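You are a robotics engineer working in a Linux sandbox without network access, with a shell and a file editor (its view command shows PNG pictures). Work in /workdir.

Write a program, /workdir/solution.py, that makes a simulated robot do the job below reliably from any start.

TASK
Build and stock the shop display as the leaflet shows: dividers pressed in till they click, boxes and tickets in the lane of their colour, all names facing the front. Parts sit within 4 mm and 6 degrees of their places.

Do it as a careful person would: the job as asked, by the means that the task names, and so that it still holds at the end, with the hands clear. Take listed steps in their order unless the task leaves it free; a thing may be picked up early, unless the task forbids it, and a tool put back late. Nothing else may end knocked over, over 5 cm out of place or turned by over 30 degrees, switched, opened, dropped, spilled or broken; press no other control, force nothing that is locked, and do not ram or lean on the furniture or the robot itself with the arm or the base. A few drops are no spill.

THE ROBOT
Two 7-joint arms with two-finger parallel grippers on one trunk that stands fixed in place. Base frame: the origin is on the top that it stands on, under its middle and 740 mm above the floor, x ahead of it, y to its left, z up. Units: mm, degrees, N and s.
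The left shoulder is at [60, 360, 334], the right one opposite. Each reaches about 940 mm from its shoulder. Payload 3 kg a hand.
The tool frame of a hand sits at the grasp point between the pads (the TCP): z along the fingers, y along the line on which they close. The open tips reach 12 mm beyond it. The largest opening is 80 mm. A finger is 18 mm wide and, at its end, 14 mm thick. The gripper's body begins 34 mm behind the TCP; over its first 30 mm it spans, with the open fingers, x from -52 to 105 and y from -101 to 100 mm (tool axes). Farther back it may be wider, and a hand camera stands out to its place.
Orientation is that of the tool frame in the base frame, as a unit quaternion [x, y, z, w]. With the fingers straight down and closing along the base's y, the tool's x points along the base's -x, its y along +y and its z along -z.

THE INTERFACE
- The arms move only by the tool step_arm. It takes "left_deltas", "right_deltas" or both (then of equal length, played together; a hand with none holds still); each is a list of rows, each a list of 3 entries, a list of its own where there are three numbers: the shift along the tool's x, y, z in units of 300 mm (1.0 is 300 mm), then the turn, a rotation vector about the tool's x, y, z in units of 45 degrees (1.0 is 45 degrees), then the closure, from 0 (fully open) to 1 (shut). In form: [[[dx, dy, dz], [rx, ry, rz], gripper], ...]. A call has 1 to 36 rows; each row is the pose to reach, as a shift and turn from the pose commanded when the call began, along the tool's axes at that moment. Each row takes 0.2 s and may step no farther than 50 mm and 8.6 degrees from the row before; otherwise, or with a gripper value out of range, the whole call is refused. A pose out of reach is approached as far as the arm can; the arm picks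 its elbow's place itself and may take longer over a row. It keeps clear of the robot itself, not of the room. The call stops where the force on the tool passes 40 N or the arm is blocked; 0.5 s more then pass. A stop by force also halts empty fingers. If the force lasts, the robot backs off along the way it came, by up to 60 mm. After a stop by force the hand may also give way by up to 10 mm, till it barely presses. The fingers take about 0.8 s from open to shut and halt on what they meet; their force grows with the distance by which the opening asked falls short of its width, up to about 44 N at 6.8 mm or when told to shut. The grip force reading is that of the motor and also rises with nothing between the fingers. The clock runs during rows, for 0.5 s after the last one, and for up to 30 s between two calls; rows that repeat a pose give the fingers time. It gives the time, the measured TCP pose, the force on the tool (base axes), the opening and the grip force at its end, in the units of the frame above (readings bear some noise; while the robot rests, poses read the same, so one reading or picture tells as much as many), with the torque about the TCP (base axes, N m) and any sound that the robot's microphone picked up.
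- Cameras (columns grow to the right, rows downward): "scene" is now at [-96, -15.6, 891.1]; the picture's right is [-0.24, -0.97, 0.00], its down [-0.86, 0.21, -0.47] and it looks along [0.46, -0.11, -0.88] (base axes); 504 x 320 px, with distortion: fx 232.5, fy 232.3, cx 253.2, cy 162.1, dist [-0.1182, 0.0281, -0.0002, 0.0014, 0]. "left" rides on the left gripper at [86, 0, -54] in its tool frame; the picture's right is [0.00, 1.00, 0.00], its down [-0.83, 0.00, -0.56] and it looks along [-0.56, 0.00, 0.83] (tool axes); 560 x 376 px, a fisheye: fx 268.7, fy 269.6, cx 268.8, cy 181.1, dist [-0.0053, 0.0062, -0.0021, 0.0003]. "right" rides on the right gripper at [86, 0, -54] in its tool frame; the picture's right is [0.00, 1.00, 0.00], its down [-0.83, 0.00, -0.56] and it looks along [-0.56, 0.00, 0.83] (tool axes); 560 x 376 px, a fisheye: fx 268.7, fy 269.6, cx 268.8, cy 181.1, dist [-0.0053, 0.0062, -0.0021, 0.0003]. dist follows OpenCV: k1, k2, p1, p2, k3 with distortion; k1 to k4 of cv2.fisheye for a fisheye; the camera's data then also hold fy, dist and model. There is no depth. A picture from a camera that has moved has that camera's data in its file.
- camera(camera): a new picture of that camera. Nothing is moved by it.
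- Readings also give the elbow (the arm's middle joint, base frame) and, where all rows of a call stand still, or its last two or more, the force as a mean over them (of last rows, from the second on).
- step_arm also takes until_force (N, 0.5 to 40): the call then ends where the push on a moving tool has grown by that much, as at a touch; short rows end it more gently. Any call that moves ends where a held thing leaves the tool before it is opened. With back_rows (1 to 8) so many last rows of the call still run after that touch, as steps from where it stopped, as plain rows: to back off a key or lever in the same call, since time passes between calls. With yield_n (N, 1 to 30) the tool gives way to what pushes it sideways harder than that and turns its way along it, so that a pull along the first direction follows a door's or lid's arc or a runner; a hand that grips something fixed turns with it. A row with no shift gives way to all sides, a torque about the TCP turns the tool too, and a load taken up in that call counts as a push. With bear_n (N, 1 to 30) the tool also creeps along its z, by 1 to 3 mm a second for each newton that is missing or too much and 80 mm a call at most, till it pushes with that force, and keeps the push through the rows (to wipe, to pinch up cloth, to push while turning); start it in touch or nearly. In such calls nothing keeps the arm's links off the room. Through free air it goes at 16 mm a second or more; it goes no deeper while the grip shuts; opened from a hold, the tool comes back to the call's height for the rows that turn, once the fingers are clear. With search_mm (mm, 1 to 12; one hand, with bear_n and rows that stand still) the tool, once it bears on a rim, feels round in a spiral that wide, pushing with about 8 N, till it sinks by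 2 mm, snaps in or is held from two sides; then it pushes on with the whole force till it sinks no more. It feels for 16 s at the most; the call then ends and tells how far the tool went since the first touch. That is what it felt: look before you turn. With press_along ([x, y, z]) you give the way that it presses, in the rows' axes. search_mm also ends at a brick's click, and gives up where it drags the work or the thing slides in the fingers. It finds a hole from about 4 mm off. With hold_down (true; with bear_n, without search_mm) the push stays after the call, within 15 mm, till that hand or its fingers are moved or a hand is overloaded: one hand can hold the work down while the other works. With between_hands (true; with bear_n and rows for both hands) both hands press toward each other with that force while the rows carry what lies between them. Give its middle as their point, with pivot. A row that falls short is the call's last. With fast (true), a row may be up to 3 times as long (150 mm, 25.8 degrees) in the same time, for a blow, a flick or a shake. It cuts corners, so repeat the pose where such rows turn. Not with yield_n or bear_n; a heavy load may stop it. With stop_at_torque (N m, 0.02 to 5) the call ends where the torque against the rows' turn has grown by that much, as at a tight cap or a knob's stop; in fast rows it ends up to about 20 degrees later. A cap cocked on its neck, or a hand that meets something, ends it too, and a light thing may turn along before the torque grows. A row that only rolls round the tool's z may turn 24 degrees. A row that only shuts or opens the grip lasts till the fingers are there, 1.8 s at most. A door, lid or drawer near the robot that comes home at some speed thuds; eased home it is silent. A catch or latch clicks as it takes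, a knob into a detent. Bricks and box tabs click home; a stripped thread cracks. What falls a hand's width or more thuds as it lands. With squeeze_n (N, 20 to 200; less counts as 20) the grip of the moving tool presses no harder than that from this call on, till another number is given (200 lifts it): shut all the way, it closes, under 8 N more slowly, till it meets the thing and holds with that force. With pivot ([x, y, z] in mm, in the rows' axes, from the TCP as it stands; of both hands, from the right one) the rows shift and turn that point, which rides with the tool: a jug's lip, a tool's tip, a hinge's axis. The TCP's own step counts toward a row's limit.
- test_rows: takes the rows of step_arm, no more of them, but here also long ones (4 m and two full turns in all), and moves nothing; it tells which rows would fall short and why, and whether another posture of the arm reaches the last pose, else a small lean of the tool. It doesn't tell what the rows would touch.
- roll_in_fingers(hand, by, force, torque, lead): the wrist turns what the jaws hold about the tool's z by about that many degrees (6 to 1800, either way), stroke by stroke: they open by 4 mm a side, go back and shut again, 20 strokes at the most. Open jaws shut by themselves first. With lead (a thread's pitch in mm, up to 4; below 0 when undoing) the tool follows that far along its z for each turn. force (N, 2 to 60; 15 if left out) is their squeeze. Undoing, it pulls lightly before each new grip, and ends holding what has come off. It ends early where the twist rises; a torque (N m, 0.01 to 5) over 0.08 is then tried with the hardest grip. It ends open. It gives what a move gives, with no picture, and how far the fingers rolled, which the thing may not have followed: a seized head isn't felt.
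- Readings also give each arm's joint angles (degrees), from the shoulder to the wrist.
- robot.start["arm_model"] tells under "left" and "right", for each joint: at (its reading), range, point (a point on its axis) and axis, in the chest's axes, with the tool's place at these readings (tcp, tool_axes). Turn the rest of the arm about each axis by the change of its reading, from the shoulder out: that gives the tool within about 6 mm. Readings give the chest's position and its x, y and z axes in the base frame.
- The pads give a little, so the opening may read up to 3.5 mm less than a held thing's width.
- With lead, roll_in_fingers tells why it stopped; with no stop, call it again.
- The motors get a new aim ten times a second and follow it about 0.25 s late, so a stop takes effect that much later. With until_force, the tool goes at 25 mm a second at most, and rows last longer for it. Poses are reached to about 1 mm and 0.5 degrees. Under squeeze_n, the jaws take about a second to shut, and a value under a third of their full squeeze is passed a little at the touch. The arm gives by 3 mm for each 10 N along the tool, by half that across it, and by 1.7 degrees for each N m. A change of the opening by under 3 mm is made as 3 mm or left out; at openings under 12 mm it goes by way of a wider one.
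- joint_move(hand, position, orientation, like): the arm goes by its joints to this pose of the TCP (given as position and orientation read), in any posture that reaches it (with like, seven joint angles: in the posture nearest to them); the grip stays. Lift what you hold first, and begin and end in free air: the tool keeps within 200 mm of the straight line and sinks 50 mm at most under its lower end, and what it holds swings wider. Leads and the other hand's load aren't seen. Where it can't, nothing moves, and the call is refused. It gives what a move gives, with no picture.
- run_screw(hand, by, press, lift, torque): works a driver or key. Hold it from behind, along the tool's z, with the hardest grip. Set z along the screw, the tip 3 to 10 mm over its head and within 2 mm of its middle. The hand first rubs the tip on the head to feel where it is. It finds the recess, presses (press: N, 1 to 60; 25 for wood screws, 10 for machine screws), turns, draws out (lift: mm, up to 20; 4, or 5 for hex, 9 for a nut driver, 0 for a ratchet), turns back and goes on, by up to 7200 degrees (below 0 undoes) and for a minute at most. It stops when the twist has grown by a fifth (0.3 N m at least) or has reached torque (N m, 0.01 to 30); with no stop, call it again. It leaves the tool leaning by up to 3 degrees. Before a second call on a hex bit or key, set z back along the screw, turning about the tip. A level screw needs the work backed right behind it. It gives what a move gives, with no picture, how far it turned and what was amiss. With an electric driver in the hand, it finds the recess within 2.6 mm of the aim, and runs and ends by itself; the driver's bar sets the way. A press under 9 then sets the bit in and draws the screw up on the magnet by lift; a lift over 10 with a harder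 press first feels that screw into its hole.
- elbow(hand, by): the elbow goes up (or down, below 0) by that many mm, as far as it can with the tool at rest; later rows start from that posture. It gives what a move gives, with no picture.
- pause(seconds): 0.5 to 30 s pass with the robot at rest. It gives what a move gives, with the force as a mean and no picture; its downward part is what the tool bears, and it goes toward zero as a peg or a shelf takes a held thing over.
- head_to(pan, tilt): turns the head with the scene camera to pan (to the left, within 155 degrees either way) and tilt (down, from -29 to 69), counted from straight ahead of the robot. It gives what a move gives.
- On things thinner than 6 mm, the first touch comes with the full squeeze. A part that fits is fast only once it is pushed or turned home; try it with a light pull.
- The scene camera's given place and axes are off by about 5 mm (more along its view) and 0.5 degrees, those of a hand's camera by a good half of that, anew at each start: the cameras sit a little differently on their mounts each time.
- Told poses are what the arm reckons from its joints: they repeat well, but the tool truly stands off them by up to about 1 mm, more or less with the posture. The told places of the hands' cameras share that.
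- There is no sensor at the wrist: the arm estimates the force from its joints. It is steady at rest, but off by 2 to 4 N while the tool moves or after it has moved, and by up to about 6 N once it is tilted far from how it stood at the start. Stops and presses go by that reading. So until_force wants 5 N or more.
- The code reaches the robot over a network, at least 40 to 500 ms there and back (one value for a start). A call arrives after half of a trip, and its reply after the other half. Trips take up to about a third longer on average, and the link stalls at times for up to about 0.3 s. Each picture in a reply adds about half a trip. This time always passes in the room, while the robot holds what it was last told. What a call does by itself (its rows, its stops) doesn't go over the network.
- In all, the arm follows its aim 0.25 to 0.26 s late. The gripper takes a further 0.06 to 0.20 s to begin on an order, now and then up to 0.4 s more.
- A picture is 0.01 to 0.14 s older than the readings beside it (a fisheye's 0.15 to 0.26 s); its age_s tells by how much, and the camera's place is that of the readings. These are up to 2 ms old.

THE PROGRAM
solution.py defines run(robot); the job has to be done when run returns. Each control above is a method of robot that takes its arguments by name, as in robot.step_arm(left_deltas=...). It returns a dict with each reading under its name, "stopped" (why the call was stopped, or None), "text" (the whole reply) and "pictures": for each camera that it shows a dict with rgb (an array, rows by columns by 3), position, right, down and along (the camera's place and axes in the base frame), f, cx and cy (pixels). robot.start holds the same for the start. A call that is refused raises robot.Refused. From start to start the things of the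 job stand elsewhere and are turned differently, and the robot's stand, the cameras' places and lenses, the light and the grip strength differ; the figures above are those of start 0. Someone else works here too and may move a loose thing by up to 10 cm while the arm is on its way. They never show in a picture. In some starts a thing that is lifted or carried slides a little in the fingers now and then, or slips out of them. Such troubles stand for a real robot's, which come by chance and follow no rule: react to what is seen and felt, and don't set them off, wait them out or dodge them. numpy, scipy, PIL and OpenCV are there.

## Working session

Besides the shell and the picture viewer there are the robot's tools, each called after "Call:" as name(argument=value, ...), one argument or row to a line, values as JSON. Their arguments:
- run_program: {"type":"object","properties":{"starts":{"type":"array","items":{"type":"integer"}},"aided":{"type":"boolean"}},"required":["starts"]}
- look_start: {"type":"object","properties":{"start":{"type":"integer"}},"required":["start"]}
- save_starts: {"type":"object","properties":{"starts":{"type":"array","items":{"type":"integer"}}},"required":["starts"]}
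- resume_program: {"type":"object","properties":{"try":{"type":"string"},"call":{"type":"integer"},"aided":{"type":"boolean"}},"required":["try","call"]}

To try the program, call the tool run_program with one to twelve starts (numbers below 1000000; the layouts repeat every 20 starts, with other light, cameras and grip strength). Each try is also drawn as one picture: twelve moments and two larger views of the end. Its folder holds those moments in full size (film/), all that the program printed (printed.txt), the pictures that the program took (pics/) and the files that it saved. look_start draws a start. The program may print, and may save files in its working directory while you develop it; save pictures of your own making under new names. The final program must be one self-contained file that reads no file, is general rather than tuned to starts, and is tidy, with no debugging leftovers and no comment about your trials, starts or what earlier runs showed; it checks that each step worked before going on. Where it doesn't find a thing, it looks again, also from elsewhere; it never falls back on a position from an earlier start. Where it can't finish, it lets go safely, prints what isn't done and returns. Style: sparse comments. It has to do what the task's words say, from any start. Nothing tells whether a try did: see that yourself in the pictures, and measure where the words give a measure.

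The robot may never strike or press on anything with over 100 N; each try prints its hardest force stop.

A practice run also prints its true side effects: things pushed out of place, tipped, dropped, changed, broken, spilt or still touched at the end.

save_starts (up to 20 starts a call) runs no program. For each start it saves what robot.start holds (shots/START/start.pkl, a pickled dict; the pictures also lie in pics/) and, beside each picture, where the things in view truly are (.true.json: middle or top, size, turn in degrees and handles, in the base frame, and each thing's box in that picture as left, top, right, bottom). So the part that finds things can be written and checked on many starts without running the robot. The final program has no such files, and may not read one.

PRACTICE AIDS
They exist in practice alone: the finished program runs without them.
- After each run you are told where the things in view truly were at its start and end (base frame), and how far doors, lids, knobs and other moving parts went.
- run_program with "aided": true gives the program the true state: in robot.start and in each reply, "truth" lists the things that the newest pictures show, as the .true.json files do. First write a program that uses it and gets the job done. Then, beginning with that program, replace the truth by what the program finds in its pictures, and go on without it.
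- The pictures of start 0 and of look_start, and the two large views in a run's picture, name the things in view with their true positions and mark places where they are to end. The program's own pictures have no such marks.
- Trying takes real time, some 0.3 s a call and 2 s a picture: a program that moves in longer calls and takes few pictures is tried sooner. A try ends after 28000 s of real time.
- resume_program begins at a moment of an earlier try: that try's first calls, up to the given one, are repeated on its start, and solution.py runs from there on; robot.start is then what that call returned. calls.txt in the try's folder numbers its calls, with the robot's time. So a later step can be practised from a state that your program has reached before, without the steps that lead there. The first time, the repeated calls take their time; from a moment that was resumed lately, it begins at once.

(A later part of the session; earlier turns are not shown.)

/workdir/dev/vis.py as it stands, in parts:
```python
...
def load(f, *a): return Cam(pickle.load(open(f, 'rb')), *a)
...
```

```bash
cd /workdir && cat src/b_vision.py src/zz_dev.py; cat dev/build.sh dev/resume.sh dev/calls.py
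```

```text
class Thing:
    def __init__(self, kind, T, colour=None, shape=None):
        self.kind, self.shape, self.pose = kind, shape or SHAPES[kind], T
        self.colour = colour or kind
        self.quality = self.seen = self.evidence = self.inside = self.plain = 0.0
        self.placed = False

    def at(self, T):
        return Thing(self.kind, T, self.colour, self.shape)

    @property
    def middle(self):
        return carry(self.pose, self.shape.middle)

    @property
    def upright(self):
        return self.pose[2, 2] > 0.94

    def distance(self, points):
        return self.shape.distance(carry(inv(self.pose), points))

    def __str__(self):
        return self.kind if self.colour == self.kind else f'{self.colour} {self.kind}'


# ---------------------------------------------------------------- pictures

def ramp(x, lo, hi):
    return np.clip((x - lo) / (hi - lo), 0, 1)


def sample(image, uv):
    flat = np.ascontiguousarray(uv, np.float32).reshape(-1, 2)
    padded = np.resize(flat, (len(flat) // 1024 + 1, 1024, 2))
    out = cv2.remap(image, padded, None, cv2.INTER_LINEAR)
    return out.reshape(-1, *image.shape[2:])[:len(flat)].reshape(uv.shape[:-1] + image.shape[2:])


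class View:
    def __init__(self, picture, arm=None):
        self.arm, self.rgb = arm, picture['rgb']
        axes = np.array([picture['right'], picture['down'], picture['along']]).T
        self.told = pose(picture['position'], Rotation.from_matrix(axes).as_matrix())
        self.focal = np.array([picture['f'], picture['fy']])
        self.centre = np.array([picture['cx'], picture['cy']])
        self.dist, self.fisheye = picture['dist'], picture['model'] == 'fisheye'
        soft = cv2.GaussianBlur(self.rgb.astype(np.float32), (0, 0), 0.7)
        self.tone = np.log(soft + 40)
        r, g, b = np.log(soft + 4).transpose(2, 0, 1)
        self.hue = np.dstack([r - g, b - g, (r + g + b) / 3])
        self.open = np.pad(np.ones(np.subtract(r.shape, 10), np.float32), 5)
        self.maps = {}
        if arm:
            rows, columns = np.indices(r.shape)
            palm = [block(-19, 20, y, y + 20, -64, -33) for y in range(-100, 100, 20)]
            self.open *= np.hypot(columns - self.centre[0], rows - self.centre[1]) < 280
            self.open *= 1 - self.cover(palm + fingers(arm.opening, 1.0), arm.tool, 2)

    def camera(self):
        return self.told @ self.arm.mount_error if self.arm else self.told

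    def lens(self, p):
        k = self.dist
        r = np.hypot(p[..., 0], p[..., 1]) + 1e-9
        if self.fisheye:
            t = np.minimum(np.arctan2(r, p[..., 2]), 1.6)
            bent = t * np.polyval([k[3], k[2], k[1], k[0], 1], t * t)
        else:
            t = r / np.maximum(p[..., 2], 1)
            bent = t * np.polyval([k[4], k[1], k[0], 1], t * t)
        return p[..., :2] * (bent / r)[..., None] * self.focal + self.centre

    def project(self, points):
        return self.lens(carry(inv(self.camera()), points))

    def cover(self, prisms, T, grow):
        mask = np.zeros(self.open.shape, np.uint8)
        t = np.linspace(0, 1, 9)[:, None, None]
        for p in prisms:
            a, b = p.corners[np.array(p.edges)[:, :2].T]
            uv = self.project(carry(T, (a + t * (b - a)).reshape(-1, 3)))
            cv2.fillConvexPoly(mask, cv2.convexHull(np.round(uv).astype(np.int32)), 1)
        return cv2.dilate(mask, np.ones((2 * grow + 1,) * 2, np.uint8))

    def shows(self, points, others):
        seen = sample(self.open, self.project(points)) > 0.99
        for thing in others:
            back = inv(thing.pose)
            seen &= ~thing.shape.hides(carry(back, self.camera()[:3, 3]), carry(back, points))
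        return seen

    def wood(self):
        if self.arm and self.arm.wood is not None:
            return self.arm.wood
        return np.median(self.hue[self.open > 0, :2], 0) + (0.18, -0.3)

    def likeness(self, colour):
        """How much each pixel looks like that colour, judged against the board's wood."""
        if colour not in self.maps:
            u, v = (self.hue[..., :2] - self.wood()).transpose(2, 0, 1)
            light = self.hue[..., 2]
            if colour == 'wood':
                like = ramp(-np.hypot(u, v), -0.16, -0.1)
            elif colour == 'header':
                like = ramp(u, 0.3, 0.6) * ramp(v, 0.1, 0.25)
            elif colour == 'teal':
                like = ramp(-u, 0.42, 0.6)
            elif colour == 'orange':
                like = ramp(u - v, 0.25, 0.45) * ramp(-v, 0.05, 0.2)
            elif colour == 'purple':
                like = ramp(v + 0.5 * u, 0.45, 0.62) * ramp(v - u, 0.25, 0.4)
            elif colour == 'panel':
                like = ramp(u + 0.4 * v, 0.02, 0.1) * ramp(v, 0.13, 0.22) * ramp(u - v, -0.5, -0.38)
            else:
                around = cv2.morphologyEx(light, cv2.MORPH_CLOSE, np.ones((35, 35), np.uint8))
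                dull = ramp(-np.hypot(u + 0.15, v - 0.3), -0.5, -0.35)
                if colour == 'rail':
                    like = ramp(around - light, 0.3, 0.7) * dull
                else:
                    like = (ramp(v - 0.5 * u, 0.09, 0.18) * ramp(-np.abs(u + 0.45 * v), -0.13, -0.07)
                            * ramp(light - around, -0.9, -0.6) * dull)
            self.maps[colour] = like.astype(np.float32)
        return self.maps[colour]


class Edges:
    """The edges of a thing that a view should show, and the picture's profile across them."""

    def __init__(self, view, thing, others, reach):
        shape, T = thing.shape, thing.pose
        eye = carry(inv(T), view.camera()[:3, 3])
        facing = ((eye - shape.at) * shape.faces).sum(-1) > 0
        clipped = thing.kind == 'ticket' and thing.upright and T[2, 3] < BOARD + 3
        k = np.flatnonzero(facing.any(0) & (shape.at[:, 2] > (13 if clipped else -1)))
        k = k[view.shows(carry(T, shape.at[k]), [thing] + others)]
        self.view, self.at = view, shape.at[k]
        self.outline = (shape.convex & ~facing.all(0))[k]
        self.uv = view.project(carry(T, self.at))
        along = view.project(carry(T, self.at + shape.along[k])) - self.uv
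        self.length = np.linalg.norm(along, axis=1)
        along = unit(along)
        out = view.project(carry(T, self.at + 0.3 * shape.faces[:, k].sum(0))) - self.uv
        self.normal = along[:, ::-1] * (-1, 1)
        self.normal *= np.where((self.normal * out).sum(1) < 0, -1, 1)[:, None]
        self.steps = np.arange(-reach, reach + 0.1, 0.5)
        self.across = self.uv[:, None] + self.steps[:, None] * self.normal[:, None]
        strip = sum(sample(view.tone, self.across + s * along[:, None]) for s in (-1.5, 0, 1.5)) / 3
        self.strength = np.linalg.norm(np.gradient(strip, 0.5, axis=1), axis=2) * sample(view.open, self.across)

    def response(self, colour):
        response = self.strength / (self.strength + 0.08)
        if colour != 'base':
            like = self.view.likeness(colour)
            step = 1.5 * self.normal[:, None]
            leaving = sample(like, self.across - step) - sample(like, self.across + step)
            response = response + 0.7 * self.outline[:, None] * leaving
        return response

    def nearest(self, within):
        """The offset of the strongest edge nearby, and its weight."""
        s = self.strength
        peak = (s[:, 1:-1] >= s[:, 2:]) & (s[:, 1:-1] > s[:, :-2])
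        score = peak * s[:, 1:-1] * np.exp(-0.5 * (self.steps[1:-1] / (0.6 * within)) ** 2)
        j, i = score.argmax(1) + 1, np.arange(len(s))
        a, b, c = s[i, j - 1], s[i, j], s[i, j + 1]
        offset = self.steps[j] + np.clip(0.25 * (a - c) / (a - 2 * b + c - 1e-9), -0.5, 0.5)
        return offset, peak.any(1) * ramp(b, 0.02, 0.12) * np.minimum(self.length, 1)

    def rates(self, T, moves, camera=False):
        """Pixels that each edge shifts by, for each small move of the thing or the camera."""
        back = inv(self.view.camera())
        return np.array([((self.view.lens(carry(inv(M) @ back @ T if camera else back @ T @ M, self.at))
                           - self.uv) * self.normal).sum(1) for M in moves]).T


def best_offset(rates, response):
    rng = np.random.default_rng(0)
    best, rows = np.zeros((1, rates.shape[1])), np.arange(len(rates))
    for scale, blur in ((1.0, 4.0), (0.4, 2.5), (0.15, 1.2), (0.06, 0.7)):
        x = np.r_[best, best[rng.integers(len(best), size=1000)] + scale * rng.normal(size=(1000, best.shape[1]))]
        column = np.clip(np.round(2 * x @ rates.T).astype(int) + response.shape[1] // 2, 0, response.shape[1] - 1)
        score = gaussian_filter1d(response, blur, axis=1)[rows, column].mean(1) - 0.003 * (x ** 2).sum(1)
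        best = x[np.argsort(-score)[:12]]
    return best[0]


def fit(thing, views, others, freedom, searches=1, calibrate=None):
    """Moves a copy of the thing onto the edges in the views. Each row of freedom is a likely twist."""
    freedom = np.diag(freedom) if np.ndim(freedom) == 1 else freedom
    thing = thing.at(thing.pose)
    moves = [twist(0.1 * row) for row in freedom]
    mounting = np.diag([3, 3, 3, 0.4, 0.4, 0.4])
    drift = np.zeros(len(moves) + (6 if calibrate else 0))
    for within in [None] * searches + [2.5, 1.8, 1.3, 1.3]:
        edges = [Edges(view, thing, others, 3 if within else 28) for view in views]
        edges = [e for e in edges if len(e.at)]
        if sum(len(e.at) for e in edges) < 12:
            return thing
        rates = 10 * np.concatenate([e.rates(thing.pose, moves) for e in edges])
        if calibrate:
            rates = np.c_[rates, 10 * np.concatenate(
                [e.rates(thing.pose, [twist(0.1 * row) for row in mounting], True) for e in edges])]
        if within:
            offset, weight = np.concatenate([e.nearest(within) for e in edges], axis=1)
            x = np.zeros(len(drift))
            for _ in range(6):
                w = weight / (1 + ((offset - rates @ x) / (0.5 * within)) ** 2) ** 2
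                x = np.linalg.solve(rates.T @ (rates * w[:, None]) + np.eye(len(x)), rates.T @ (w * offset) - drift)
        else:
            every = len(rates) // 700 + 1
            x = best_offset(rates[::every], np.concatenate([e.response(thing.colour) for e in edges])[::every])
        drift += x
        thing.pose = thing.pose @ twist(x[:len(moves)] @ freedom)
        if calibrate:
            calibrate.mount_error = calibrate.mount_error @ twist(x[len(moves):] @ mounting)
    length = np.concatenate([np.minimum(e.length, 1) for e in edges])
    outline = length * np.concatenate([e.outline for e in edges])
    hit = (np.abs(offset - rates @ x) < 1.0) * ramp(weight / (length + 1e-9), 0, 0.3)
    thing.seen = outline.sum()
    thing.quality = hit @ outline / (thing.seen + 5)
    thing.evidence = (hit - 0.4) @ length
    if thing.kind != 'base':
        inside = np.concatenate([sample(e.view.likeness(thing.colour), e.uv - 2 * e.normal) for e in edges])
        thing.inside = inside @ outline / (thing.seen + 1e-9)
        thing.quality *= ramp(thing.inside, 0, 0.45)
    return thing


def candidates(kind, colour, stance, views, others, lo, hi, count):
    """Poses on the board where the views agree on the thing's colour, and not around it."""
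    shape, cell = SHAPES[kind], 2.0
    corners = shape.corners @ stance.T
    rest = pose(-(stance @ shape.middle) * (1, 1, 0) - Z * corners[:, 2].min(), stance)
    height = np.ptp(corners[:, 2])
    levels = height * np.array([0.3, 0.6, 0.9] if height > 15 else [0.8])
    xs, ys = (np.arange(lo[k], hi[k], cell) for k in (0, 1))
    points = grid(xs, ys, BOARD + levels)
    votes, counts = 0, 0
    for view in views:
        free = view.open.copy()
        for thing in others:
            free *= 1 - view.cover(thing.shape.prisms, thing.pose, 1)
        both = sample(np.dstack([free * (2 * view.likeness(colour) - 1), free]), view.project(points))
        votes, counts = votes + both[:, 0], counts + both[:, 1]
    votes = (votes / (counts + 0.7)).reshape(len(xs), len(ys), -1).astype(np.float32)
    half = int(np.linalg.norm(corners[:, :2].max(0) - corners[:, :2].min(0)) / 2 / cell) + 6
    span = cell * np.arange(-half, half + 1)
    gap = shape.distance(carry(inv(rest), grid(span, span, levels))).reshape(len(span), len(span), -1)
    inner, rim = ramp(-gap, -1, 0.5), (gap > 4) & (gap < 10)
    kernel = (inner / inner.sum() - 0.6 * rim / rim.sum()).astype(np.float32)
    yaws = np.arange(0, 360 if kind == 'divider' else 180, 180 // (half + 4))
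    scores = []
    for yaw in yaws:
        turned = cv2.warpAffine(kernel, cv2.getRotationMatrix2D((half, half), int(yaw), 1), kernel.shape[:2])
        turned = turned.reshape(kernel.shape)
        scores.append(sum(cv2.filter2D(votes[..., k], -1, turned[..., k], borderType=cv2.BORDER_REPLICATE)
                          for k in range(len(levels))))
    best, turn = np.max(scores, 0), yaws[np.argmax(scores, 0)]
    found = []
    while len(found) < count and best.max() > 0.28:
        i, j = np.unravel_index(best.argmax(), best.shape)
        found.append(Thing(kind, pose((xs[i], ys[j], BOARD), rot(Z * turn[i, j])) @ rest, colour))
        cv2.circle(best, (int(j), int(i)), 10, -1, -1)
    return found


STANDING = {'box': [4, 4, 0.7, 0.5, 0.5, 8], 'ticket': [3, 3, 0.7, 0.7, 3, 6], 'divider': [4, 3, 0.7, 2, 0.3, 3],
            'rail': [3, 5, 0.7, 0.3, 1, 2], 'panel': [4, 5, 0.7, 0.3, 3, 2]}
LYING = {'box': [Y * 90, X * 90], 'ticket': [Y * 90], 'divider': [X * 90, X * -90], 'rail': [Y * 90, Y * -90],
         'panel': [Y * 90]}
# Printed patches: face (front is -1), half width, bottom, top.
PATCHES = {'box': [(-1, 19.5, 24, 51), (1, 18.5, 5, 28)], 'ticket': [(-1, 16, 21.5, 35)],
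           'panel': [(-1, 91, 112, 152)]}


def twists_about(point, axes, sizes):
    """Shifts along and turns about three axes through a point."""
    rows = np.diag(np.asarray(sizes, float)).reshape(6, 2, 3) @ axes.T
    rows[:, 0] -= np.cross(np.radians(rows[:, 1]), point)
    return rows.reshape(6, 6)


def looseness(thing):
    """The twists by which a thing at rest may be off its supposed pose."""
    if thing.upright:
        return np.diag(STANDING[thing.kind])
    return twists_about(thing.shape.middle, thing.pose[:3, :3].T, [4, 4, 3, 3, 3, 5])


def read_print(thing, views, others):
    """Turns a symmetric thing the way its print shows; also tells how plain that is."""
    shape = thing.shape
    x, y, z = grid([-1, 1], spread(3 - shape.hi[1], shape.hi[1] - 3, 3), spread(2, shape.hi[2] - 2, 1.5)).T
    points = np.c_[x * shape.hi[0], y, z]
    inked = np.any([(x == f) & (np.abs(y) < w) & (z > z0) & (z < z1) for f, w, z0, z1 in PATCHES[thing.kind]], 0)
    poses = [thing.pose @ twist(np.r_[0, 0, 0, v], shape.middle) for v in (0 * Z, 180 * X, 180 * Z, 180 * Y)]
    scores = np.array([0.15 * T[2, 2] for T in poses])
    for view in views:
        ink = view.likeness('header') if thing.kind == 'panel' else 1 - view.likeness(thing.colour)
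        for k, T in enumerate(poses):
            at = carry(T, points)
            square = x * (unit(view.camera()[:3, 3] - at) @ T[:3, 0])
            weight = ramp(square, 0.15, 0.5) * view.shows(at, others) * (at[:, 2] > BOARD + 13 * thing.upright)
            scores[k] += (weight * inked) @ (2 * sample(ink, view.project(at)) - 1) / inked.sum()
    best = scores.argmax()
    thing.pose = poses[best]
    return scores[best] - scores[[2, 3] if best < 2 else [0, 1]].max()


def settle(guess, views, others):
    """Fits a thing from a rough pose, either way round; plain tells how sure its front is."""
    kind = guess.kind
    ways = [guess.pose]
    if kind not in PATCHES:
        ways.append(twist(np.r_[0, 0, 0, Z * 180], guess.middle) @ guess.pose)
    shapes = [RAIL, FRAMED_RAIL] if kind == 'rail' and guess.upright else [SHAPES[kind]]
    fits = [max((fit(Thing(kind, T, guess.colour, shape), views, others, looseness(guess), 2) for shape in shapes),
                key=lambda t: t.evidence) for T in ways]
    best, *rest = sorted(fits, key=lambda t: -t.evidence)
    if rest:
        best.plain = 1 - rest[0].evidence / max(best.evidence, 1)
    return best


def detect(kind, colour, views, others, furniture, lo, hi, count, lying=False):
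    found = [settle(guess, views, others) for stance in (LYING[kind] if lying else [np.zeros(3)])
             for guess in candidates(kind, colour, rot(stance), views, others, lo, hi, count + 3)]
    kept = []
    for thing in sorted(found, key=lambda t: -t.quality):
        core = carry(thing.pose, (thing.shape.at + thing.shape.middle) / 2)
        if thing.quality > 0.5 and all((other.distance(core) < 0).mean() < 0.05 for other in others + furniture + kept):
            kept.append(thing)
    return kept[:count]


def spot_base(view):
    """The base's rough pose, from its three coloured lanes."""
    places = grid(np.arange(150, 600, 4), np.arange(-350, 350, 4), [BOARD])
    best = (0.6, None)
    for yaw in range(-45, 46, 5):
        R = rot(Z * yaw)
        shares = []
        for colour, lane in LANES.items():
            tops = np.array([(x, lane + y, 21 if x < -6 else 44) for x in (-35, -20, 5, 20, 35) for y in (-18, 0, 18)])
            shares.append(sample(view.likeness(colour), view.project(places[:, None] + tops @ R.T)).mean(1))
        score = np.mean(shares, 0) * (np.min(shares, 0) > 0.4) - abs(yaw) / 1000
        if score.max() > best[0]:
            best = score.max(), pose(places[score > score.max() - 0.03].mean(0), R)
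    return best[1]

# ---- dev hook
import pickle as _pickle, traceback as _tb
np.set_printoptions(precision=2, suppress=True, linewidth=200, legacy='1.25')
_run = run
_spy = None
def note(*a):
    with open('notes.txt', 'a') as f: print(f'[{len(_spy.log) - 1}]', *a, file=f)
def truth(t):
    tr = [x for x in _spy.log[-1][2].get('truth', []) if x['name'].endswith(t.kind)]
    if not tr: return ''
    x = min(tr, key=lambda x: np.linalg.norm(t.middle - x['centre']))
    return f"<err {(t.middle - x['centre']).round(1)} yaw {(heading(t.pose) - x['yaw'] - 90 + 180) % 360 - 180:.0f} tilt {x['tilt']}>"
class _Spy:
    def __init__(s, r): s._r = r; s.start = r.start; s.Refused = r.Refused; s.log = [('start', {}, r.start)]
    def __getattr__(s, n):
        def f(**k):
            out = getattr(s._r, n)(**k)
            keep = {a: b for a, b in out.items() if a != 'pictures'}
            keep['pictures'] = {c: {a: (b if a != 'rgb' else cv2.imencode('.png', b)[1]) for a, b in p.items()} for c, p in out['pictures'].items()}
            s.log.append((n, k, keep))
            if out.get('stopped') and 'as much as was asked' not in out['stopped']: note('STOP', out['stopped'])
            if n == 'test_rows' and 'short' in out['text']: note('TEST', out['text'][:130])
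            return out
        return f
def run(robot):
    global _spy
    _spy = _Spy(robot)
    try: _run(_spy)
    except SystemExit: pass
    finally: _pickle.dump(_spy.log, open('log.pkl', 'wb'))
_snaps = []
_RESUME = None
_ARM = ('mount_error', 'wood', 'base', 'aim', 'asked', 'home')
def _dump(job):
    b = job.bench; f = lambda t: dict({k: v for k, v in vars(t).items() if k != 'shape'}, framed=t.shape is FRAMED_RAIL)
    return _pickle.dumps(dict(base=f(b.base), things=[f(t) for t in b.things], holders=[f(t) for t in b.holders], fixed=[f(t) for t in b.fixed], bare=b.bare.astype(np.float16),
        arms=[{k: getattr(a, k) for k in _ARM} for a in job.arms], active=job.arms.index(job.active)))
def _restore(job, s):
    s = _pickle.loads(s); b = job.bench
    def g(d):
        t = Thing(d['kind'], d['pose'], d['colour'], FRAMED_RAIL if d.get('framed') else None); vars(t).update(d); return t
    b.base = g(s['base']); b.bare = s['bare'].astype(float)
    for k in ('things', 'holders', 'fixed'): setattr(b, k, [g(d) for d in s[k]])
    for a, d in zip(job.arms, s['arms']): vars(a).update(d)
    job.active = job.arms[s['active']]
_install, _ready = Job.install, Job.get_ready
def _inst(job, *step):
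    k = [i for i, s in enumerate(STEPS) if s == step][0]
    if _RESUME and k < _RESUME[0]: return
    if _RESUME and k > _RESUME[2]: raise SystemExit
    _snaps.append((k, len(_spy.log) - 1 + (_RESUME[3] if _RESUME else 0), _dump(job))); _pickle.dump(_snaps, open('snaps.pkl', 'wb'))
    note('STEP', k, step[:2]); _install(job, *step)
def _rdy(job):
    if _RESUME: _restore(job, __import__('zlib').decompress(__import__('base64').b64decode(_RESUME[1])))
    else: _ready(job)
Job.install, Job.get_ready = _inst, _rdy
#!/bin/bash
# build.sh [final]
cd /workdir
if [ "$1" = final ]; then cat src/[a-y]_*.py > solution.py; else cat src/[a-y]_*.py $1 src/zz_dev.py > solution.py; fi
python -m py_compile solution.py && wc -l solution.py
#!/bin/bash
# resume.sh RUN STEP [LAST]
cd /workdir; dev/build.sh >/dev/null
python - "$@" <<'P'
import sys,pickle,zlib,base64
run,k=sys.argv[1],int(sys.argv[2]); last=int(sys.argv[3]) if len(sys.argv)>3 else 99
_,call,s=[x for x in pickle.load(open(f'runs/{run}/snaps.pkl','rb')) if x[0]==k][0]
open('solution.py','a').write(f'_RESUME = ({k}, {base64.b64encode(zlib.compress(s))!r}, {last}, {call})\n'); print('call',call)
P
import pickle,sys
L=pickle.load(open(f'/workdir/runs/{sys.argv[1]}/log.pkl','rb')); s=sys.argv[4] if len(sys.argv)>4 else 'right'
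for i in range(int(sys.argv[2]),min(len(L),int(sys.argv[3])+1)):
    n,k,r=L[i]
    if n=='step_arm': print(i,r['time'],r[s+'_position'],r[s+'_orientation'],'F',r[s+'_contact_force'],'M',r[s+'_moment'],r[s+'_grip_width'],r[s+'_grasp_force'],(r['stopped'] or '')[:60],[l for l in r['text'].split('\n') if l.startswith('heard')])
    else: print(i,n)
```

```bash
cd /workdir && cut -c1-260 runs/020_start1/notes.txt | grep -v -E '^\S+ (base|pixels|press)' | tail -90; cat runs/020_start1/printed.txt
```

```text
[51] pick divider right [24.  0. 53.] [ 0. 20.  0.] moved [-1.74  0.45  0.08] [-0.26 -0.01 -0.1 ] 0.86 98 <err [-0.1  0.7  1.3] yaw 0 tilt 0>
[57] hold divider [-0.41  0.32  0.48] [-0.09  0.23 -0.02] 0.69 69 <err [-0.4  0.5  2. ] yaw 0 tilt 0> <err [-0.1  0.1  1.5] yaw 0 tilt 0>
[59] lower divider True 0.1 [ 0.3 -1.1  0.3] heard: snap
[62] confirm divider [-0.29  0.68  0.02] [-0.42 -0.    0.66] 0.67 96 <err [-0.5  1.  -0. ] yaw 0 tilt 0> <err [-0.2  0.3 -0.1] yaw -1 tilt 0>
[62] STEP 1 ('divider', 'divider')
[65] pick divider right [24.  0. 53.] [-0. 20.  0.] moved [-2.1   0.31  0.05] [ 0.7  -0.01  0.58] 0.92 136 <err [-0.   0.5  1.9] yaw 1 tilt 0>
[71] hold divider [-3.1   0.36  3.38] [-0.08  6.22 -0.04] 0.69 72 <err [0.4 0.3 5.3] yaw 0 tilt 0> <err [-0.1 -0.1  2.1] yaw 0 tilt 0>
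[73] lower divider True 9.8 [ 1.2 -2.4  0.5] 
[74] lower divider True 2.4 [ 4.9  2.6 -7.1] heard: snap
[77] confirm divider [-2.44 -0.06  0.01] [ 0.13 -0.01  1.01] 0.54 99 <err [-0.3  0.3 -0. ] yaw 0 tilt 0> <err [ 2.2  0.3 -0.1] yaw -1 tilt 0>
[77] STEP 2 ('divider', 'divider')
[80] pick divider right [24.  0. 53.] [-0. 30.  0.] moved [-1.32  0.77  0.05] [-0.23 -0.   -0.19] 0.88 101 <err [0.2 0.8 0.9] yaw -0 tilt 0>
[86] hold divider [-0.29  0.25  0.36] [-0.05  0.13 -0.05] 0.73 70 <err [ 0.2 -0.1  1.2] yaw 0 tilt 0> <err [ 0.4 -0.4  0.8] yaw 0 tilt 0>
[88] lower divider True 0.3 [ 4.5 -0.2 -3.4] heard: snap
[91] confirm divider [-1.13 -0.01  0.01] [-0.08 -0.01  0.61] 0.64 101 <err [ 1.4  0.3 -0. ] yaw 0 tilt 0> <err [ 2.5  0.3 -0. ] yaw -1 tilt 0>
[91] STEP 3 ('divider', 'divider')
[94] pick divider right [24.  0. 53.] [-1. 30.  0.] moved [-1.48  0.7   0.04] [-1.11 -0.01 -0.45] 0.88 133 <err [0.1 0.5 0.4] yaw -0 tilt 0>
[100] hold divider [-0.34  0.45  1.32] [-0.12  0.37 -0.06] 0.72 72 <err [-0.   0.4  1.3] yaw 0 tilt 0> <err [ 0.1 -0.1 -0. ] yaw 0 tilt 0>
[102] lower divider True 1.7 [ 2.2 -0.3 -9.5] heard: snap
[105] confirm divider [ 1.61 -0.06  0.05] [0.29 0.01 0.6 ] 0.68 105 <err [3.5 0.3 0. ] yaw -0 tilt 0> <err [ 1.9  0.4 -0. ] yaw -1 tilt 0>
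[105] STEP 4 ('rail', 'rail')
[108] TEST right hand would fall short: row 8, 9, 10, 11 (row 8: the arm would meet the robot's body; short by 69.0 mm and 40.0 degrees; anot
[109] TEST right hand would fall short: row 8, 9 (row 8: the arm would meet the robot's body; short by 44.0 mm and 26.0 degrees; another post
[112] TEST right hand would fall short: row 8, 9, 10, 11 (row 8: the arm would meet the robot's body; short by 78.0 mm and 41.0 degrees; anot
[116] pick panel right [  0. -10. 145.] [-3. -3. 90.] moved [-0.55 -0.94 -0.02] [-0.   -0.55 -0.07] 0.89 165 <err [0.3 0.2 1.6] yaw 0 tilt 4>
[124] TROUBLE the panel does not slide
[134] stock [('panel', array([ 410., -236.,   87.]), 0, 0.75, 0.51), ('rail', array([ 326., -368.,   25.]), -167, 0.78, 0.88)]
[139] pick rail right [ 0.  -9.  36.5] [ 19.  26. -75.] moved [ 3.73  0.81 -0.06] [ 0.21 -0.92  0.19] 0.61 220 <err [ 5.4  0.8 -0.7] yaw 0 tilt 0>
[146] hold rail [ 0.02  1.98 -1.14] [ 1.66 -0.27  0.51] 0.69 113 <err [ 0.   1.4 -1.8] yaw 1 tilt 0> <err [ 0.1 -0.  -0.6] yaw 0 tilt 0>
[148] lower rail False -2.6 [ 0.6 -0.9  3. ] 
[153] pick rail right [ 0.  -9.  36.5] [-12.  12.  90.] moved [-0.63 -0.6   0.16] [-0.01  1.45 -0.15] 0.66 258 <err [-0.6  0.7 -2.5] yaw 0 tilt 0>
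[159] hold rail [ 0.36  0.09 -0.83] [-0.52 -0.37  0.37] 0.71 131 <err [ 0.3  0.9 -4.1] yaw -0 tilt 0> <err [ 0.   0.7 -3.3] yaw -0 tilt 0>
[161] lower rail True 17.4 [-2.6  0.   1.8] 
[162] lower rail True 17.0 [-4.4  1.  -0.3] 
[164] hold rail [-0.03 -1.32  2.11] [-0.31 -0.12 -0.01] 0.87 124 <err [-0.  -0.5 -1.4] yaw 0 tilt 1> <err [ 0.1  0.7 -3.5] yaw 0 tilt 1>
[166] lower rail True 11.5 [-3.  -2.   2.9] 
[167] lower rail True 11.5 [ 0.2 -1.6  3. ] 
[169] hold rail [-0.09  0.96  1.2 ] [0.43 0.01 0.09] 0.78 123 <err [-0.2  1.  -0.5] yaw 1 tilt 1> <err [-0.1  0.1 -1.7] yaw 1 tilt 1>
[171] lower rail True 12.7 [-1.7  1.2  1.1] 
[172] lower rail True 12.4 [-1.  -0.8 -0.2] 
[174] hold rail [-0.08  0.03  0.88] [ 0.   -0.16  0.18] 0.79 117 <err [-0.5  0.5  0.3] yaw 1 tilt 1> <err [-0.4  0.5 -0.6] yaw 0 tilt 1>
[176] lower rail True 12.9 [-4.5 -1.9  3. ] 
[177] lower rail True 12.8 [-4.2 -2.2  3.5] 
[179] hold rail [ 0.04 -1.08 -0.16] [-0.33 -0.12  0.06] 0.83 120 <err [ 0.1  0.5 -0.2] yaw 1 tilt 1> <err [ 0.   1.5 -0.1] yaw 1 tilt 1>
[181] lower rail True 20.1 [-1.7 -1.6  2.1] 
[182] lower rail True 19.5 [-2.2 -1.2  0.8] 
[184] hold rail [ 0.15  0.29 -0.4 ] [-0.18 -0.1  -0.34] 0.87 120 <err [ 0.3 -0.7 -1.7] yaw 1 tilt 3> <err [ 0.2 -1.1 -1.3] yaw 1 tilt 3>
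[186] lower rail True 32.2 [-3.3  1.6  1.2] 
[187] lower rail True 11.8 [-4.2 -2.   0.7] 
[188] lower rail True 12.3 [-4.1 -2.1  0.5] 
[190] hold rail [-0.04 -0.8   0.43] [-1.17  0.03 -0.02] 0.87 120 <err [ 0.1  0.3 -0.4] yaw 1 tilt 1> <err [ 0.1  0.7 -0.9] yaw 1 tilt 1>
[192] lower rail True 23.1 [-2.5 -1.1  2. ] 
[193] lower rail True 23.1 [-4.7 -2.3  2.6] 
[195] hold rail [0.24 1.33 1.33] [ 1.09 -0.04  0.1 ] 0.88 117 <err [0.6 1.  0.8] yaw 0 tilt 2> <err [ 0.3  0.  -0.6] yaw 0 tilt 2>
[197] lower rail True 0.1 [-0.8 -0.9  0.4] 
[200] confirm rail [-1.42 -1.37  0.02] [ 0.02 -0.93  0.3 ] 0.68 229 <err [ 0.4 -0.3 -0. ] yaw 1 tilt 0> <err [ 1.8  1.  -0.1] yaw 0 tilt 0>
[200] STEP 5 ('box', 'purple')
[204] pick purple box left [ 0.  0. 63.] [ 13.  11. -96.] moved [0.43 0.18 0.09] [-0.11 -0.01 -1.15] 0.95 109 <err [ 0.8  0.2 -0.3] yaw -0 tilt 0>
[210] hold purple box [-0.07  0.23  0.3 ] [0.17 0.18 0.03] 0.74 96 <err [ 1.1 -0.3 -0.4] yaw -0 tilt 1> <err [ 1.  -0.4 -0.7] yaw -0 tilt 1>
[212] lower box True 0.8 [ 0.5 -0.5  1. ] 
[215] confirm purple box [-0.8   0.42  0.07] [ 0.04  0.01 -0.25] 0.9 82 <err [-0.1  0.6 -0.1] yaw 0 tilt 0> <err [ 0.7  0.2 -0.1] yaw 0 tilt 0>
[215] STEP 6 ('box', 'orange')
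[220] pick orange box right [ 0.  0. 63.] [ -0.  -0. 160.] moved [-0.44  0.94  0.31] [ 0.02 -0.14  0.45] 0.84 127 <err [ 0.   0.7 -0.3] yaw 0 tilt 0>
[225] STOP stopped in row 7 (right hand): the held thing left the tool; the commanded pose is now the measured one
[225] TROUBLE stopped in row 7 (right hand): the held thing left the tool
[237] stock [('teal box', array([388., 180.,  45.]), -10, 0.89, 0.72), ('teal box', array([288., 350.,  44.]), 5, 0.89, 1.21), ('orange box', array([388., 350.,  44.]), 0, 0.91, 0.45), ('purple box', array([388., 264.,  45.]), 14, 0.94, 1.52), ('teal ticket', 
[249] pick orange box left [ 0.  0. 63.] [  1.   0. -90.] moved [ 0.14 -0.2   0.15] [-0.01  0.13 -0.43] 0.95 128 <err [ 0.6 -0.5 -0.6] yaw 0 tilt 0>
[255] hold orange box [0.72 1.02 0.72] [ 2.09 -0.22 -0.17] 0.67 93 <err [ 0.1 -0.4  0.2] yaw -0 tilt 1> <err [-0.4 -0.1 -0.5] yaw 0 tilt 1>
[257] lower box True -0.1 [-0.1  0.1  2.8] 
[260] confirm orange box [ 0.38 -0.57 -0.02] [-0.02 -0.01 -0.38] 0.93 94 <err [ 0.7 -0.4 -0.2] yaw 0 tilt 0> <err [ 0.3  0.2 -0.2] yaw 0 tilt 0>
[260] STEP 7 ('box', 'teal')
[263] pick teal box left [ 0.  0. 63.] [   0.   -0. -100.] moved [ 0.04 -0.08 -0.16] [ 0.    0.1  -0.11] 0.94 127 <err [ 0.3 -0.5 -0.5] yaw -0 tilt 0>
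[269] hold teal box [ 0.51  0.21 -1.34] [ 1.44 -0.2  -0.12] 0.8 92 <err [ 0.2 -1.7 -1.9] yaw 0 tilt 0> <err [-0.1 -1.  -0.5] yaw 0 tilt 0>
[271] lower box True 0.5 [-0.6 -0.1  1.2] 
[274] confirm teal box [ 0.6  -0.45  0.33] [ 0.03  0.05 -0.82] 0.93 94 <err [ 0.6 -0.3  0.2] yaw -0 tilt 0> <err [-0.   0.2 -0.2] yaw 0 tilt 0>
[274] STEP 8 ('box', 'purple')
[277] pick purple box left [ 0.  0. 63.] [ -0.  -0. -76.] moved [ 0.38  0.97 -0.49] [-0.28 -0.14 -0.46] 0.96 126 <err [ 0.7  0.4 -0.6] yaw -0 tilt 0>
[277] TROUBLE the orange box is not where it was
[287] stock [('teal box', array([288., 350.,  44.]), 5, 0.89, 1.21), ('purple box', array([389., 265.,  44.]), 14, 0.94, 1.52)]
[290] pick purple box left [ 0.  0. 63.] [ -0.  -0. -76.] moved [-0.03 -0.51 -0.07] [-0.07 -0.01  0.12] 0.96 127 <err [ 0.7 -0.1 -0.7] yaw -0 tilt 0>
[296] hold purple box [ 0.12 -1.34 -0.24] [ 0.41  0.21 -0.1 ] 0.74 93 <err [ 1.  -2.4 -1.6] yaw -0 tilt 1> <err [ 0.7 -0.8 -1.4] yaw -0 tilt 1>
[298] lower box True 1.1 [-0.2 -0.6  3.1] 
[301] confirm purple box [-0.73 -0.11  0.16] [-0.01  0.02  0.08] 0.84 100 <err [ 0.3  0.4 -0.5] yaw 0 tilt 0> <err [ 1.   0.5 -0.6] yaw 0 tilt 0>
[301] STEP 9 ('box', 'orange')
[310] stock [('teal box', array([288., 350.,  44.]), 5, 0.89, 1.21), ('teal ticket', array([203., 271.,  28.]), 0, 0.68, 0.53), ('orange ticket', array([203., 191.,  27.]), 0, 0.79, 0.82), ('purple ticket', array([203., 350.,  28.]), 0, 0.66, 0.81)]
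[320] stock [('teal box', array([288., 350.,  44.]), 5, 0.89, 1.21), ('teal ticket', array([203., 271.,  28.]), 0, 0.68, 0.53), ('orange ticket', array([203., 191.,  27.]), 0, 0.79, 0.82), ('purple ticket', array([203., 350.,  28.]), 0, 0.66, 0.81)]
[330] stock []
[339] STOP stopped in row 16 (right hand): the arm was blocked (forearm on something outside); the commanded pose is now the measured one
[339] TROUBLE stopped in row 16 (right hand): the arm was blocked (forearm on something outside)
[340] STOP stopped in row 3 (right hand): the arm was blocked (forearm on something outside); the commanded pose is now the measured one
the panel does not slide; trying again
stopped in row 7 (right hand): the held thing left the tool; trying again
the orange box is not where it was; trying again
Stopped: stopped in row 3 (right hand): the arm was blocked (forearm on something outside).
Not done: orange box, teal box, panel, orange ticket, teal ticket, purple ticket
```

```bash
cd /workdir && python dev/calls.py 020_start1 116 126; python - <<'P'
import pickle
for run in ('020_start1','020_start0','020_start7'):
    L=pickle.load(open(f'/workdir/runs/{run}/log.pkl','rb'))
    for i,(n,k,r) in enumerate(L):
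        if r.get('stopped') and 'as much as' not in r['stopped']:
            print(run,i,r['stopped'][:110], r['right_position'], r['right_elbow'], r['right_joint angles'], r['left_position'])
P
```

```text
116 camera
117 213.4 [403.9, -269.4, 182.5] [0.71, -0.703, 0.029, -0.031] F [-0.2, 0.1, 0.5] M [0.09, -0.04, 0.09] 24.0 0.0  []
118 215.3 [404.5, -270.3, 155.5] [0.71, -0.703, 0.029, -0.031] F [-0.1, -0.9, 1.8] M [0.18, 0.04, 0.17] 24.0 0.0  []
119 216.5 [404.4, -270.3, 155.6] [0.709, -0.704, 0.028, -0.03] F [-0.7, -0.7, 2.3] M [-0.06, 0.13, 0.04] 3.8 20.6  []
120 217.4 [404.4, -270.3, 155.6] [0.709, -0.704, 0.028, -0.03] F [-0.3, -0.5, 1.6] M [0.08, 0.12, 0.05] 3.8 20.9  []
121 219.4 [404.2, -246.5, 156.7] [0.709, -0.704, 0.028, -0.03] F [-0.4, 0.8, 0.6] M [0.03, 0.16, -0.02] 3.8 21.6 stopped in row 2 (right hand): the force on the tool changed []
122 220.4 [404.2, -246.7, 156.5] [0.708, -0.705, 0.027, -0.03] F [-0.6, -1.4, 3.2] M [0.19, 0.1, 0.09] 3.8 21.1  []
123 221.6 [404.1, -246.9, 155.2] [0.708, -0.705, 0.027, -0.03] F [-0.5, -0.6, 0.2] M [0.0, 0.05, 0.09] 13.8 0.0  []
124 223.4 [404.7, -246.7, 210.3] [0.708, -0.705, 0.027, -0.03] F [-0.5, -1.2, -0.2] M [0.09, 0.01, 0.12] 13.8 0.1  []
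125 225.0 [404.6, -246.5, 260.3] [0.708, -0.705, 0.027, -0.03] F [-0.7, -0.2, 0.0] M [0.03, -0.14, 0.04] 13.8 0.1  []
126 test_rows
020_start1 225 stopped in row 7 (right hand): the held thing left the tool; the commanded pose is now the measured one [286.6, 215.5, 178.6] [187.0, -197.9, 588.0] [40.1, 25.8, 30.3, 111.4, -17.6, 47.0, -66.3] [328.7, 599.6, 330.6]
020_start1 339 stopped in row 16 (right hand): the arm was blocked (forearm on something outside); the commanded pose is now  [337.2, -205.1, 175.9] [114.1, -541.3, 599.9] [-96.1, 40.1, 117.5, 164.4, -49.8, 53.0, -103.6] [329.6, 599.8, 330.1]
020_start1 340 stopped in row 3 (right hand): the arm was blocked (forearm on something outside); the commanded pose is now t [337.1, -205.0, 190.4] [101.0, -541.1, 603.2] [-99.3, 40.6, 122.2, 164.2, -46.2, 54.5, -105.6] [329.6, 599.7, 330.1]
020_start0 274 stopped in row 4 (right hand): the held thing left the tool; the commanded pose is now the measured one [328.9, 289.1, 179.9] [258.0, -166.0, 506.9] [31.8, 47.4, 47.1, 86.9, -37.7, 62.7, -3.0] [329.1, 599.5, 331.1]
020_start0 305 stopped in row 17 (right hand): the arm was blocked; the commanded pose is now the measured one [379.6, -303.4, 200.0] [24.1, -583.9, 568.9] [-117.8, 49.4, 118.4, 166.0, -56.2, 54.6, -41.1] [329.3, 599.9, 330.3]
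020_start0 306 stopped in row 5 (right hand): the arm was blocked (forearm on something outside); the commanded pose is now t [379.9, -303.6, 244.1] [-0.0, -585.0, 563.1] [-121.2, 53.4, 127.3, 163.9, -48.3, 61.3, -44.5] [329.4, 599.8, 330.3]
020_start7 193 stopped in row 7 (left hand): the held thing left the tool; the commanded pose is now the measured one [419.4, -587.1, 351.4] [-13.1, -402.8, 648.9] [1.1, -25.9, -30.2, 138.6, -14.3, 64.8, -20.4] [284.1, -57.6, 162.7]
```

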